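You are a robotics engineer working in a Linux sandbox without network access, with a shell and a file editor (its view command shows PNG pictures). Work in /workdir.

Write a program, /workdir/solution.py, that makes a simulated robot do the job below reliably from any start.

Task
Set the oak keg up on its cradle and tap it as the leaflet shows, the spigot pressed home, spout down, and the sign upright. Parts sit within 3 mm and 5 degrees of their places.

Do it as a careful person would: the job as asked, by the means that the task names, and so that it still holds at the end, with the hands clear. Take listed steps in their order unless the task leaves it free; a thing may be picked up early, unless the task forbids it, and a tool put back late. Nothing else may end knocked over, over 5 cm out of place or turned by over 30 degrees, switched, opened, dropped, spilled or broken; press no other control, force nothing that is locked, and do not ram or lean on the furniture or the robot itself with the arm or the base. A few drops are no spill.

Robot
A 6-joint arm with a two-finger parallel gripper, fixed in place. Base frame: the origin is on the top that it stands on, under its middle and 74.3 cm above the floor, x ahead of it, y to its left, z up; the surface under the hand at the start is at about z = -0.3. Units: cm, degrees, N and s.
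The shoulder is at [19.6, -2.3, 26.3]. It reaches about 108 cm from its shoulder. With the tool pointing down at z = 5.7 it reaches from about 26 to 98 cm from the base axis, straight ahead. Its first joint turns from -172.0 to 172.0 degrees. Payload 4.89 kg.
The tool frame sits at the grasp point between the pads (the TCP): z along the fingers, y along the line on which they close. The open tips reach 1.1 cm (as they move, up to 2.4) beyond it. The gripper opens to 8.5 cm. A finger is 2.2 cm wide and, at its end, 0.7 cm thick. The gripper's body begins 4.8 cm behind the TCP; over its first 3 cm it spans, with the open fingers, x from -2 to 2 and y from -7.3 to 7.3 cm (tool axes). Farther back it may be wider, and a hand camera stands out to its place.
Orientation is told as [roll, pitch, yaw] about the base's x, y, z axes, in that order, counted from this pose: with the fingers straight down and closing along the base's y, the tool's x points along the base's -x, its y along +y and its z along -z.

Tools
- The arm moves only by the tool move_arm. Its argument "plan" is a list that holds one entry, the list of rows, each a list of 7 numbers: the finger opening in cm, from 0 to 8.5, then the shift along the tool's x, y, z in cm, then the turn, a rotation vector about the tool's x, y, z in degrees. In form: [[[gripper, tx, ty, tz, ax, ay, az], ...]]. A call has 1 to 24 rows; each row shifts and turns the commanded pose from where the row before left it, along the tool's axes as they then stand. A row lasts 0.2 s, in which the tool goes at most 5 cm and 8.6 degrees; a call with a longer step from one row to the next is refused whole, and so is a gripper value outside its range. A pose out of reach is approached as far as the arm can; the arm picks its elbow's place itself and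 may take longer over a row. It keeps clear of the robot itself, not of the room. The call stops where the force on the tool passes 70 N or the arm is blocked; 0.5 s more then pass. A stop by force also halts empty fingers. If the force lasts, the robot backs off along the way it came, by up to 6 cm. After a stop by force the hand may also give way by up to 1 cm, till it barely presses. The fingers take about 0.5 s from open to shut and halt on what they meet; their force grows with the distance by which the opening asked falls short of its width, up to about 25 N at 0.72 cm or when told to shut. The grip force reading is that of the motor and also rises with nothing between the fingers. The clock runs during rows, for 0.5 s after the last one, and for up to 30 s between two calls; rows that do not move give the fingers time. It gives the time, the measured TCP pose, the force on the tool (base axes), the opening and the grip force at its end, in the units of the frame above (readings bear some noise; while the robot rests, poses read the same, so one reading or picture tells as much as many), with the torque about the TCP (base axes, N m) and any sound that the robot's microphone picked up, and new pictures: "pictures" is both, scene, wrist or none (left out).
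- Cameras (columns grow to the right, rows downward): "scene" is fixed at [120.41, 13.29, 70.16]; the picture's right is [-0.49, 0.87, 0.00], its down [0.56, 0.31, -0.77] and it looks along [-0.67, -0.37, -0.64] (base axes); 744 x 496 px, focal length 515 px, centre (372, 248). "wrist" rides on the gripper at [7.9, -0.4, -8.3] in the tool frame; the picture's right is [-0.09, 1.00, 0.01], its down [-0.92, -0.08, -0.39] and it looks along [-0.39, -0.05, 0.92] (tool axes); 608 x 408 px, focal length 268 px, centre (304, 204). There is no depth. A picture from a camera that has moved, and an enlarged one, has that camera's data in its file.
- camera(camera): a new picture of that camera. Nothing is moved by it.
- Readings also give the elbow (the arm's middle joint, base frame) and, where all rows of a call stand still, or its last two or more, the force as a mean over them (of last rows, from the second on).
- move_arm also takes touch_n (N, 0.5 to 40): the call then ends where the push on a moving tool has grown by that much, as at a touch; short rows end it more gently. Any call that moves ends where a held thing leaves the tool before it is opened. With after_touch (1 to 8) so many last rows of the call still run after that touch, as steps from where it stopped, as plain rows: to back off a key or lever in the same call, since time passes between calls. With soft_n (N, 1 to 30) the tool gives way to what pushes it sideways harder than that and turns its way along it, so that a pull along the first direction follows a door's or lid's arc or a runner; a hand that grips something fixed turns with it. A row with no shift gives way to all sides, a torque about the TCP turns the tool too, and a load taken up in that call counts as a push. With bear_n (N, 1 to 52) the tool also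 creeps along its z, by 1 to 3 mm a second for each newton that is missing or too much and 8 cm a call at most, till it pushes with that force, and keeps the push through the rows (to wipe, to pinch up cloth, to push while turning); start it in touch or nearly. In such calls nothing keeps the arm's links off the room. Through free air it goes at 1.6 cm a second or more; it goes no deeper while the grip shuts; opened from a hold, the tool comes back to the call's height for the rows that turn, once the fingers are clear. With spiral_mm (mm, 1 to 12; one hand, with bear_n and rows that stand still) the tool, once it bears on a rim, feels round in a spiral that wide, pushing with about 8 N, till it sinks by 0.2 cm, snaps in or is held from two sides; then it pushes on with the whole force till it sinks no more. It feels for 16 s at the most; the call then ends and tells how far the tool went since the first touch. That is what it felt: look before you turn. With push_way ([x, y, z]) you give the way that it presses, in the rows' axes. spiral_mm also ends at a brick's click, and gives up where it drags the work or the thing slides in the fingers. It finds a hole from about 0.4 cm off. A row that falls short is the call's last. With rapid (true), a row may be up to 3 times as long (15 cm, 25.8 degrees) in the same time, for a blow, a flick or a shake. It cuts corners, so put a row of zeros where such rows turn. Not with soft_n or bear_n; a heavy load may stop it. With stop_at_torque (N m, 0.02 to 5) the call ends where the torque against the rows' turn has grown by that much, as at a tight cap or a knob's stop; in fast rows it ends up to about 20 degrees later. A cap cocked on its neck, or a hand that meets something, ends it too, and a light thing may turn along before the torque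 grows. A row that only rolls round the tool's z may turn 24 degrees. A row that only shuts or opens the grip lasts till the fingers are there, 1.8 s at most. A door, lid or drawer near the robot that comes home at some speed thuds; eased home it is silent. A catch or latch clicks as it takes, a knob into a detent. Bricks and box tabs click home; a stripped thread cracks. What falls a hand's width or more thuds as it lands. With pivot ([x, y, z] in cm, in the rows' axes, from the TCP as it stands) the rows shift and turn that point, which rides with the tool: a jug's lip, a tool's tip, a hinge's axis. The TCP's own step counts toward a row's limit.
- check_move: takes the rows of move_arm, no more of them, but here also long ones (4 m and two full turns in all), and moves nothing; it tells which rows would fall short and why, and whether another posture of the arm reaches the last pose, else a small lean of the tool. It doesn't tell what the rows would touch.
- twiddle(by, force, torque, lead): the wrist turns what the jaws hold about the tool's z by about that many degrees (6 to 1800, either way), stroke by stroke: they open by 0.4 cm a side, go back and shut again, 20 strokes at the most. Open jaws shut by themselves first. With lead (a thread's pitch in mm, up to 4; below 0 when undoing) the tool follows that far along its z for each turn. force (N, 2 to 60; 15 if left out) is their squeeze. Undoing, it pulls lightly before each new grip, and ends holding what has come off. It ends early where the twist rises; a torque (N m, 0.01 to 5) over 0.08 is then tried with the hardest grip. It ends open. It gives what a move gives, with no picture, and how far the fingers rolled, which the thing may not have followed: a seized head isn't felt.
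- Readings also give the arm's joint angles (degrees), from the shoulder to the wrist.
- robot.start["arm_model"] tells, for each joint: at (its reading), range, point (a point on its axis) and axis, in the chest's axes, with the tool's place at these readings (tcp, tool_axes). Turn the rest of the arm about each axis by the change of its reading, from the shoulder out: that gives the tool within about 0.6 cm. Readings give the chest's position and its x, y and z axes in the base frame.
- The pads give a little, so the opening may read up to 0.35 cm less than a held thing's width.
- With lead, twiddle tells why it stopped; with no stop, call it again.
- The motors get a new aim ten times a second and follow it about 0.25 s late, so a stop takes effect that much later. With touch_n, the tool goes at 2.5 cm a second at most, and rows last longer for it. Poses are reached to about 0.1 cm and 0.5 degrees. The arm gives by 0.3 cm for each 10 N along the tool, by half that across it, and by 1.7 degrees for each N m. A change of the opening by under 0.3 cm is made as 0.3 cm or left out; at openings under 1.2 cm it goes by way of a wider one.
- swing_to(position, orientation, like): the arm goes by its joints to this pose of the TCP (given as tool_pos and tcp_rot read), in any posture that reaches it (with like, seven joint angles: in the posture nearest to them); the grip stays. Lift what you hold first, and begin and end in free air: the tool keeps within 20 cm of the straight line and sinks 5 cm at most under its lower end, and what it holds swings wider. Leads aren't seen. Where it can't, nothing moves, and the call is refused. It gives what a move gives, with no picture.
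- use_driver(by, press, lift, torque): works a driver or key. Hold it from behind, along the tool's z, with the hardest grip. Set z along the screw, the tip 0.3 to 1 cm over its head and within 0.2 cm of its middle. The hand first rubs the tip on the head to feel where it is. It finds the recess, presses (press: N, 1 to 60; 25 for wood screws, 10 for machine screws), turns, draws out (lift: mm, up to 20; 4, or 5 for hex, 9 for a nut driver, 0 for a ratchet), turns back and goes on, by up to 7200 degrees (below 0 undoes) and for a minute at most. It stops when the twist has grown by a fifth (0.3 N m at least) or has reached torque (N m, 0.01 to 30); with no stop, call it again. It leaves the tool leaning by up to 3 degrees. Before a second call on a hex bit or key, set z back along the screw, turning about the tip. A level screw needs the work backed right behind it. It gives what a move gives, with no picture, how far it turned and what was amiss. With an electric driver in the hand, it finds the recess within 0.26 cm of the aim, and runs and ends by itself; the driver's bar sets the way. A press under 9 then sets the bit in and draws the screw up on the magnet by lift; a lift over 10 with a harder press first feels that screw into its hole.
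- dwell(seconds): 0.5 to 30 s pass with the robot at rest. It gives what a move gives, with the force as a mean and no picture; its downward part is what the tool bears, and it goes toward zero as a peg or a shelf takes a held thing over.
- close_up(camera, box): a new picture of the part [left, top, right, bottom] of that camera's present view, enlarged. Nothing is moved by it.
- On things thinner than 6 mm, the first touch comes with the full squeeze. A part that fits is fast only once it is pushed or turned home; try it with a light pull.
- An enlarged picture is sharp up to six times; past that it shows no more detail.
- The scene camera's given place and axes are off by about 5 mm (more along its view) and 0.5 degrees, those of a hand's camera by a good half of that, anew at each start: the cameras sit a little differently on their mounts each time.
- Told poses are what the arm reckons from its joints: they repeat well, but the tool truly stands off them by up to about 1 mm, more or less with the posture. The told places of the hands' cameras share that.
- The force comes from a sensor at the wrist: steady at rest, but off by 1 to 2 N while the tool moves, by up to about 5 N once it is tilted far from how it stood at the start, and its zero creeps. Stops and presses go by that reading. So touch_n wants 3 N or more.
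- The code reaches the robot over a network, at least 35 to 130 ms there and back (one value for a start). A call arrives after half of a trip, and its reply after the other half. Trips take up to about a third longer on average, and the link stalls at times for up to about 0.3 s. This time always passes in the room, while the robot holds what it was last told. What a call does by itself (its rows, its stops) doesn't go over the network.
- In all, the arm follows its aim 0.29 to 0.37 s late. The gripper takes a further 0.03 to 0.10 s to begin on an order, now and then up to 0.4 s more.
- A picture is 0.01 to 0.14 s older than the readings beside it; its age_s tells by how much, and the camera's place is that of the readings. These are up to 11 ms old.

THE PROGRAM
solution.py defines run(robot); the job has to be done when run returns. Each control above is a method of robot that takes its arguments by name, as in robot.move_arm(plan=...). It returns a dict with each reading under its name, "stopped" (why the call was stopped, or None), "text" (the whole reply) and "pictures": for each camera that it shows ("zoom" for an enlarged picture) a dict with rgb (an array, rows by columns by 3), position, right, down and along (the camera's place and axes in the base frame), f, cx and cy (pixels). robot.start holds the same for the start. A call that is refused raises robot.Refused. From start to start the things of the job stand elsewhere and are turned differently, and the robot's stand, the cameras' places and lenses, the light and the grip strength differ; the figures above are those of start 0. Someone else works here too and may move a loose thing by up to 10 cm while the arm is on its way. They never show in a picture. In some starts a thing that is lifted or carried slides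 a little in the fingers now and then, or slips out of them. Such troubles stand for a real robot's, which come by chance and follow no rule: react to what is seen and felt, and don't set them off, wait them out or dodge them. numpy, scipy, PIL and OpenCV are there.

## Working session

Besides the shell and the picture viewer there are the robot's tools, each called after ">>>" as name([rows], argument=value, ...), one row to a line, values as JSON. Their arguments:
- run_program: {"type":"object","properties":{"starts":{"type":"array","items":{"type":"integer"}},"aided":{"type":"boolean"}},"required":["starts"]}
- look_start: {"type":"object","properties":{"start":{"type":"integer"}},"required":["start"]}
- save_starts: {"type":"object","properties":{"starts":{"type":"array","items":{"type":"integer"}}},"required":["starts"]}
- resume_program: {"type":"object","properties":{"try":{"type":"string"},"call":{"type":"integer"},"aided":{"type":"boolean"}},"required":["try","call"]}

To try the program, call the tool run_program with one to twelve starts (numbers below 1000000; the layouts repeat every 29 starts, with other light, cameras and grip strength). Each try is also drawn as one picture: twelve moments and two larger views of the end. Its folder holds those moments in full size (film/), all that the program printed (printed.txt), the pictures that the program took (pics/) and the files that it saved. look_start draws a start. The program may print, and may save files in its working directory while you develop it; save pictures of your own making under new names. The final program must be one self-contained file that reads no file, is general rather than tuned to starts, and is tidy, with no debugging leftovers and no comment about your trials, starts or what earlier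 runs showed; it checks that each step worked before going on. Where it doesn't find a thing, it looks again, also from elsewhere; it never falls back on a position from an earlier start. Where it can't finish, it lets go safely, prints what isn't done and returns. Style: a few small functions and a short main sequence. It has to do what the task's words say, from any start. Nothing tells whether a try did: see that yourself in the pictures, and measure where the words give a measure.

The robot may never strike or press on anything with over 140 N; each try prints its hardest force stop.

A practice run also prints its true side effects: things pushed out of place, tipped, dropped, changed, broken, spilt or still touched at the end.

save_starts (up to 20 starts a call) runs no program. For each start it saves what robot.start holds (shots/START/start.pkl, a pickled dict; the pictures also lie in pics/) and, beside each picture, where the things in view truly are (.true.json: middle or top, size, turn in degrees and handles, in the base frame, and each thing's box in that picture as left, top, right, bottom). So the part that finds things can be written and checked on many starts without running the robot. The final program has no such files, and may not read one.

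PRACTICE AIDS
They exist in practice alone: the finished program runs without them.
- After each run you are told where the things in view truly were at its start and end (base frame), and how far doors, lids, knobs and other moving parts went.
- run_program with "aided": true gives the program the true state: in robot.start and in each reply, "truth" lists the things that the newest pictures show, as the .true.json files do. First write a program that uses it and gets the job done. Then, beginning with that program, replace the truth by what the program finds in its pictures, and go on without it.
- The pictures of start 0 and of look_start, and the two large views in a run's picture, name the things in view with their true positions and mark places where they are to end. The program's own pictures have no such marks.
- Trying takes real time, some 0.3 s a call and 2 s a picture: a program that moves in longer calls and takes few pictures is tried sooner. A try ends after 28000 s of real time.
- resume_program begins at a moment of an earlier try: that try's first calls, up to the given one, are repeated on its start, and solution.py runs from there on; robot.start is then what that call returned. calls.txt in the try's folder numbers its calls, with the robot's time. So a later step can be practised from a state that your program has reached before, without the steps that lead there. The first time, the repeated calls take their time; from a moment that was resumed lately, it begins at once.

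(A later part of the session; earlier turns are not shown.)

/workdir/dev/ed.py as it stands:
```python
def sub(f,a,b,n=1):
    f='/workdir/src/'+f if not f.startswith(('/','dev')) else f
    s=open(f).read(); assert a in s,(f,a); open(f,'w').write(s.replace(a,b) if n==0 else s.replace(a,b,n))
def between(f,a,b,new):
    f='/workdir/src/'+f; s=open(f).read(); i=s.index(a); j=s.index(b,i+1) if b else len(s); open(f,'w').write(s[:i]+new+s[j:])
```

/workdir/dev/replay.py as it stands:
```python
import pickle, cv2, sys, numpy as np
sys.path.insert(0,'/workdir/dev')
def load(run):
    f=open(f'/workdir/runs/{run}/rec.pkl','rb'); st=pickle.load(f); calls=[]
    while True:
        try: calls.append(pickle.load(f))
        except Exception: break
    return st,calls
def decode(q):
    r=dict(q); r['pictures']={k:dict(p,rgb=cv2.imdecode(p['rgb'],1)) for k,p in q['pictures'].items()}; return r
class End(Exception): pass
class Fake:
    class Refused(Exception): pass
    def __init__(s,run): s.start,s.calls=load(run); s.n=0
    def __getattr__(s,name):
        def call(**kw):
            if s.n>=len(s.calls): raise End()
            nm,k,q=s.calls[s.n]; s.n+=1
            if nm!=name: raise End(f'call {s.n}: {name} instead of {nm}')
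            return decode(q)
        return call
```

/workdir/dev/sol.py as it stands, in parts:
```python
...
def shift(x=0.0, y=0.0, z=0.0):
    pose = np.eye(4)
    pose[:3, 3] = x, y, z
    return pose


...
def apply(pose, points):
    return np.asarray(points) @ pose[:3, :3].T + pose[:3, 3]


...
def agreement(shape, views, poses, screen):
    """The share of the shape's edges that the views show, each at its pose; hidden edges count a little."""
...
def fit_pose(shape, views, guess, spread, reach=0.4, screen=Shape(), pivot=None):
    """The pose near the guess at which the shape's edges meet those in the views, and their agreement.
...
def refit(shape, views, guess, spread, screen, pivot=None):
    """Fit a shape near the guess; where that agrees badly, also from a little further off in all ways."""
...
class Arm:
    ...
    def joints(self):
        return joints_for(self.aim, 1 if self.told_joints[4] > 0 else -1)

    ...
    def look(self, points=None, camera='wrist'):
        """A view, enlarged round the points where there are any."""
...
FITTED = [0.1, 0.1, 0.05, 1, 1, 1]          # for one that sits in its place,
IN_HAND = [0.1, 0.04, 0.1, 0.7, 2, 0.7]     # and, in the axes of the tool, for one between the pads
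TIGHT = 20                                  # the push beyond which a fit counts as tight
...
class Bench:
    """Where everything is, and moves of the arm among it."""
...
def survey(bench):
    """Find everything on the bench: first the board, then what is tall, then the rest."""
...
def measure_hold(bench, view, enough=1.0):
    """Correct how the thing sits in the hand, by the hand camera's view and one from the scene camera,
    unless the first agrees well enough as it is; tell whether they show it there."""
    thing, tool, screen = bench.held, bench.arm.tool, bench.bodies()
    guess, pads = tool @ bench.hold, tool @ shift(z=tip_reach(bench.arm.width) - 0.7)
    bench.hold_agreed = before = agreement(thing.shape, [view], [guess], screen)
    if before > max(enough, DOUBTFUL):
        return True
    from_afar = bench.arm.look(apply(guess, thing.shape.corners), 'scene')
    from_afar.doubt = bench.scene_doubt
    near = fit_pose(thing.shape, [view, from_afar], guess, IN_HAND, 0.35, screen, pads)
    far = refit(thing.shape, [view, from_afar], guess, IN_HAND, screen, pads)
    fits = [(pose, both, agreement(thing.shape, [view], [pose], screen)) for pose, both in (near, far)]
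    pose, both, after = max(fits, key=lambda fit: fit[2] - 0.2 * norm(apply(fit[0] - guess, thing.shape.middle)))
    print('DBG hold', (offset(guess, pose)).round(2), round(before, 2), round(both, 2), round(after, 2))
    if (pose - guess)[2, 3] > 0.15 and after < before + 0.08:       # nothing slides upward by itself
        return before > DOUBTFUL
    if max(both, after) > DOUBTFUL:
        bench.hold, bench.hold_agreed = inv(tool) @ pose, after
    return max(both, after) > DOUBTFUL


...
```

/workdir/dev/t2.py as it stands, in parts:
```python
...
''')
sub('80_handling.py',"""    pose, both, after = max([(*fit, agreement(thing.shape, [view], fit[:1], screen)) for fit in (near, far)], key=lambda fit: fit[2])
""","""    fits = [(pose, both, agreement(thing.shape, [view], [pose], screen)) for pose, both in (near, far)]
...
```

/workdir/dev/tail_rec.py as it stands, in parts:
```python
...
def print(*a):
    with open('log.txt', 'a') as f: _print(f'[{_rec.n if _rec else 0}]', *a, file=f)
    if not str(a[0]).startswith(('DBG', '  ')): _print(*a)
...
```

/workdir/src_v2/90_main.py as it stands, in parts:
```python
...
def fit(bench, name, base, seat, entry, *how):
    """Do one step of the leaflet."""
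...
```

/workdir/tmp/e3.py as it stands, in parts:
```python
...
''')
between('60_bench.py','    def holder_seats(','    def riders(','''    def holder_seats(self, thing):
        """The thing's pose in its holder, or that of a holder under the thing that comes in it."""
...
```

```bash
cat /tmp/bash_jobs.1000/4962b5fae6bb/stdout /tmp/bash_jobs.1000/4962b5fae6bb/stderr | sed 's/  */ /g; s/_start/ /' | cut -c1-170 | head -90
```

```text
bung 18 init [0.032 0.042 0.059] old [0.05 0.055 0.083] new [0.048 0.049 0.077] new0 [0.046 0.049 0.077]
dish 14 init [0.104 0.037 0.088] old [0.143 0.034 0.047] new [0.143 0.039 0.058] new0 [0.143 0.039 0.061]
handle 20 init [0.055 0.05 0.299] old [0.061 0.04 0.055] new [0.076 0.041 0.091] new0 [0.075 0.04 0.094]
keg 18 init [0.045 0.048 0.091] old [0.042 0.054 0.084] new [0.042 0.054 0.086] new0 [0.042 0.053 0.086]
peg 18 init [0.058 0.039 0.071] old [0.077 0.052 0.086] new [0.078 0.048 0.089] new0 [0.079 0.048 0.088]
rail 42 init [0.076 0.043 0.094] old [0.043 0.051 0.073] new [0.037 0.051 0.073] new0 [0.042 0.05 0.073]
saddle 43 init [0.05 0.076 0.125] old [0.058 0.057 0.109] new [0.055 0.057 0.109] new0 [0.056 0.058 0.119]
sign 38 init [0.04 0.048 0.131] old [0.068 0.081 0.117] new [0.065 0.046 0.084] new0 [0.064 0.048 0.101]
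spigot 12 init [0.111 0.05 0.081] old [0.075 0.044 0.066] new [0.092 0.044 0.063] new0 [0.093 0.044 0.064]
065 5020 195 rail 3 old [-0.05 0.02 0.18 0.65] new [-0.03 0.01 0.06 0.32] new0 [-0.03 0.01 0.06 0.32]
065 5020 590 sign 2 old [-0.04 0.02 0.03 -0.02] new [-0.04 0.08 -0.07 -0.09] new0 [-0.04 0.08 -0.07 -0.09]
065 5020 593 sign 3 old [-0.06 0.06 0.05 0.15] new [-0.06 0.12 -0.05 0.2 ] new0 [-0.06 0.12 -0.05 0.2 ]
065 5023 281 saddle 2 old [-0.02 0.04 0.02 0.42] new [-0.02 0.07 -0.11 0.2 ] new0 [-0.03 0.06 -0.1 0.19]
065 5023 284 saddle 3 old [-0.04 0.02 -0.05 0.36] new [-0.03 0.05 -0.18 0.11] new0 [-0.04 0.04 -0.17 0.28]
065 5023 603 handle 2 old [ 0.03 -0.04 0.04 0.6 ] new [ 0.1 -0.05 -0.1 0.12] new0 [ 0.1 -0.05 -0.1 0.12]
065 5023 606 handle 3 old [ 0.09 0.01 -0.02 0.6 ] new [ 0.16 -0. -0.16 0.12] new0 [ 0.16 -0. -0.16 0.12]
066 2908 711 sign 2 old [ 0.12 0.14 0.07 -1.45] new [ 0.13 0.03 -0.05 -0.61] new0 [ 0.13 0.03 -0.05 -0.61]
066 2908 714 sign 3 old [ 0.05 0.17 0.18 -1.24] new [ 0.05 0. -0.01 0.02] new0 [ 0.05 0. -0.01 0.02]
066 5052 483 handle 2 old [ 0.05 -0. -0.05 -0.89] new [-0.02 -0.01 0.08 -0.87] new0 [-0.02 -0.01 0.08 -0.87]
066 5052 486 handle 3 old [ 0.12 -0.07 -0. -0.48] new [ 0.05 -0.08 0.12 -0.23] new0 [ 0.05 -0.08 0.12 -0.23]
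066 5054 196 rail 2 old [ 0.05 -0.03 0.09 1.26] new [ 0.04 -0.03 -0.08 0.54] new0 [ 0.04 -0.03 -0.08 0.53]
066 5054 199 rail 3 old [ 0.07 0.06 0.06 -0.77] new [ 0.06 0.05 -0.11 -0.28] new0 [ 0.06 0.05 -0.12 -0.27]
066 5054 328 saddle 3 old [-0.04 -0.02 -0. 0.19] new [-0.04 -0.01 -0.11 0.38] new0 [-0.05 -0.02 -0.1 0.42]
066 5054 634 sign 2 old [-0. 0.17 0.13 0.11] new [ 0.02 -0.05 -0.12 -0.27] new0 [ 0.02 -0.05 -0.12 -0.27]
066 5054 637 sign 3 old [-0. 0.29 0.22 -3.16] new [ 0.01 -0.02 -0.14 0.03] new0 [ 0.01 -0.02 -0.14 0.03]
066 5054 727 sign 2 old [-0.18 0.16 1.15 0.47] new [ 0.13 0.05 -0.16 2.97] new0 [ 0.13 0.05 -0.16 2.97]
066 5054 730 sign 3 old [0.06 0.22 0.1 1.98] new [ 0.22 0.08 -0.08 3.13] new0 [ 0.22 0.08 -0.08 3.13]
066 5081 289 saddle 2 old [ 0.05 -0.08 0.07 0.52] new [ 0.06 -0.1 -0.03 0.54] new0 [ 0.04 -0.09 0.01 0.55]
066 5081 292 saddle 3 old [-0.01 -0.03 0.11 0.39] new [-0. -0.06 0.02 0.21] new0 [-0.02 -0.05 0.06 0.62]
066 5083 278 saddle 2 old [-0.06 0.05 -0.17 0.37] new [-0.04 0.03 -0.07 0.2 ] new0 [-0.04 0.03 -0.07 0.2 ]
066 5083 281 saddle 3 old [-0.05 0.1 -0.12 0.37] new [-0.03 0.08 -0.02 0.2 ] new0 [-0.03 0.08 -0.02 0.2 ]
066 5083 614 handle 2 old [ 0.02 0.08 -0.1 0.83] new [ 0.08 0.08 -0.28 0.68] new0 [ 0.08 0.08 -0.28 0.68]
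066 5083 617 handle 3 old [ 0.04 0.09 -0.13 0.56] new [ 0.1 0.09 -0.31 0.25] new0 [ 0.1 0.09 -0.31 0.25]
066 5083 781 sign 2 old [-0.06 0.3 0.15 0.38] new [-0. 0.02 -0.18 0.08] new0 [-0. 0.02 -0.18 0.08]
066 5083 784 sign 3 old [-0.04 0.33 0.18 -3.77] new [ 0. 0.04 -0.15 -0.08] new0 [ 0. 0.04 -0.15 -0.08]
```

```bash
cd /workdir && (T=570 ./P tmp/s7.py "{'a5':make(5,SL,0.5),'b4':make(5,SL,0.4,0.5)}" v > tmp/o1.txt &  T=570 ./P tmp/s7.py "{'a7':make(5,SL,0.7),'b5':make(5,SL,0.5,0.3)}" > tmp/o2.txt; wait); awk '/^\(/ {print; next} {n=0; s=$0; gsub(/[|!]/," ",s); m=split(s,a," "); for(i=3;i<=m;i++){v=a[i]<0?-a[i]:a[i]; if((i-3)%4<3&&v>0.25||v>1.5)n=1}; if(n)print}' tmp/o1.txt; cat tmp/o2.txt
```

```text
047 40   -0.05  0.06 -0.22 -0.1 | 0.04  0.06  0.19  0.1 | 0.04  0.06  0.19  0.1 |-0.04  0.07 -0.21 -0.2 | 0.01  0.06  0.05 -0.0 | 0.43 -0.11  0.47 -2.6 
047 66    0.02 -0.03  0.01  0.0 |-0.00 -0.05  0.45 -0.1 | 0.01 -0.04  0.31 -2.8 | 0.02 -0.03  0.01  0.0 |-0.00 -0.05  0.45 -0.1 | 0.01 -0.04  0.31 -2.8 
050 31   -0.07 -0.01  0.07  0.3 | 0.24  0.08  0.38  0.2 | 0.13  0.09  0.64  0.2 |-0.07 -0.01  0.07  0.3 | 0.24  0.08  0.38  0.2 | 0.13  0.09  0.64  0.2 
050 38   -0.04 -0.07  0.08  0.3 |-0.06 -0.07  0.11  0.3 |-0.06 -0.07  0.11  0.3 |-0.04 -0.07  0.08  0.3 |-0.30 -0.08  0.29  1.4 |-0.27 -0.08  0.26  1.2 
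050 48    0.00 -0.01  0.07  0.3 | 0.02 -0.01  0.08 -0.1 |-0.18 -0.07  0.88 -0.1 | 0.00 -0.01  0.07  0.3 | 0.02 -0.01  0.08 -0.1 |-0.16 -0.03  0.22  0.9 
052 68   -0.06 -0.02 -0.18 -0.2 | 0.02 -0.01  0.19  0.0 | 0.02 -0.01  0.18 -0.0 |-0.05 -0.01  0.08 -0.1 | 0.02 -0.01  0.19 -0.0 | 0.04 -0.01  0.26 -0.0 
061 2038  0.00 -0.01  0.03  0.1 |-0.02 -0.01  0.09  0.0 |-0.03 -0.02  0.87  0.0 | 0.00 -0.01  0.03  0.1 |-0.02 -0.01  0.09  0.0 |-0.02 -0.01  0.09  0.0 
061 3033 -0.00 -0.03 -0.27 -0.5 | 0.06 -0.03  0.06 -0.1 | 0.06 -0.03  0.06 -0.1 | 0.08 -0.04  0.10 -0.1 | 0.09 -0.04  0.10 -0.1 | 0.10 -0.04  0.13 -0.1 
065 2906 -0.11  0.17 -0.67  0.1 |-0.12  0.17 -0.60  0.3 |-0.11  0.17 -0.68  0.1 | 0.01  0.16 -0.09 -0.1 |-0.05  0.16 -0.01  0.1 | 0.01  0.16 -0.09 -0.1 
066 2908 -0.02 -0.02  0.02  0.1 |-0.02 -0.02  0.02  0.1 |-0.33 -0.01  0.27  3.1 |-0.02 -0.02  0.02  0.1 |-0.02 -0.02  0.02  0.1 |-0.33 -0.01  0.27  3.1 
066 5083  0.04 -0.01 -0.00 -0.1 | 0.03 -0.02  0.04 -0.1 |-0.02 -0.03  0.64 -0.2 | 0.04 -0.01 -0.00 -0.1 |-0.00 -0.03  0.44 -0.2 |-0.00 -0.03  0.44 -0.2 
('a5', None) [0.02 0.02 0.03 0.1 ] [0.06 0.08 0.2  0.32] [0.11 0.17 0.67 0.45] bad 1
('a5', 0.45) [0.03 0.03 0.07 0.12] [0.08 0.08 0.19 0.25] [0.24 0.17 0.6  0.34] bad 3
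('a5', 0.85) [0.03 0.03 0.07 0.13] [0.11 0.11 0.64 0.33] [0.33 0.17 0.88 3.06] bad 9
('b4', None) [0.02 0.03 0.03 0.11] [0.06 0.08 0.09 0.3 ] [0.11 0.16 0.22 0.59] bad 1
('b4', 0.45) [0.02 0.03 0.07 0.12] [0.07 0.08 0.24 0.23] [0.3  0.16 0.45 1.36] bad 5
('b4', 0.85) [0.03 0.03 0.07 0.15] [0.14 0.12 0.29 1.06] [0.43 0.17 0.64 3.06] bad 9
('a7', None) [0.02 0.02 0.03 0.1 ] [0.06 0.08 0.2  0.32] [0.11 0.17 0.67 0.45] bad 1
('a7', 0.45) [0.04 0.03 0.08 0.12] [0.12 0.08 0.44 0.29] [0.51 0.17 0.6  3.2 ] bad 6
('a7', 0.85) [0.05 0.04 0.09 0.15] [0.13 0.11 0.8  0.53] [0.33 0.17 0.88 3.06] bad 14
('b5', None) [0.02 0.03 0.03 0.11] [0.05 0.08 0.08 0.3 ] [0.11 0.16 0.22 0.59] bad 1
('b5', 0.45) [0.02 0.03 0.07 0.11] [0.07 0.08 0.33 0.23] [0.3  0.16 0.45 1.36] bad 6
('b5', 0.85) [0.03 0.03 0.07 0.15] [0.14 0.12 0.39 1.06] [0.43 0.17 0.75 3.06] bad 10
```

```bash
cd /workdir && sed -n '/^def measure_hold/,/^def let_down/p' src/80_handling.py | head -n -1 > tmp/old_mh.py && cat > tmp/e_mh.py <<'EOF'
from ed import *
between('80_handling.py',"    from_afar = bench.arm.look(apply(guess, thing.shape.corners), 'scene')","    print('DBG hold'","""    views = [view, bench.arm.look(apply(guess, thing.shape.corners), 'scene')]
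    views[1].doubt = bench.scene_doubt
    fits = [fit_pose(thing.shape, views, guess, IN_HAND, 0.35, screen, pads), refit(thing.shape, views, guess, IN_HAND, screen, pads)]
    if thing.name == 'sign':        # seen edge on it shows little, so it is also tried as merely slid down
        fits += [fit_pose(thing.shape, views, shift(z=-slid) @ guess, SLID, 0.2, screen) for slid in np.arange(0, 1.3, 0.2)]

    def merit(fit):
        moved = apply(fit[0] - guess, thing.shape.middle)
        return np.mean(fit[1:]) - norm(moved * [0.2, 0.2, 1 if moved[2] > 0 else 0.08])

    pose, both, after = max([(pose, both, agreement(thing.shape, [view], [pose], screen)) for pose, both in fits], key=merit)
""")
sub('60_bench.py',"IN_HAND = [","SLID = [0.05, 0.05, 0.03, 0.3, 0.3, 0.3]    # for one that has slid by a given length,\nIN_HAND = [")
EOF
./P tmp/e_mh.py && ./build.sh && sed -i "s|^V={'new':make.*|V={'new':old}; exec(open('/workdir/tmp/old_mh.py').read(),sol.__dict__); old=sol.measure_hold|" dev/bench_hold.py && sed -i "s/('old','new','new0')/('old','new')/; s/>0.09 :/>0.02 :/" tmp/s8.py && awk '{ if (length($0)>130) print FILENAME": "length($0)}' dev/sol.py | sort | uniq -c; (T=1500 ./P dev/bench_hold.py tmp/h1.pkl 065_start2906 065_start5020 065_start5023 065_start5025 066_start2908 > tmp/o1.txt 2>&1 & T=1500 ./P dev/bench_hold.py tmp/h2.pkl 066_start2906 066_start5052 066_start5054 066_start5081 066_start5083 > tmp/o2.txt 2>&1; wait); cat tmp/o1.txt tmp/o2.txt | tail; python3 tmp/s8.py | sed 's/  */ /g; s/_start/ /' | cut -c1-170
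```

```text
      3 dev/sol.py: 132
      1 dev/sol.py: 134
      1 dev/sol.py: 136
      1 dev/sol.py: 137
      1 dev/sol.py: 154
      1 dev/sol.py: 167
Still running in the background as job /tmp/bash_jobs.1000/7c2197c30eaa (pid 19147).
```

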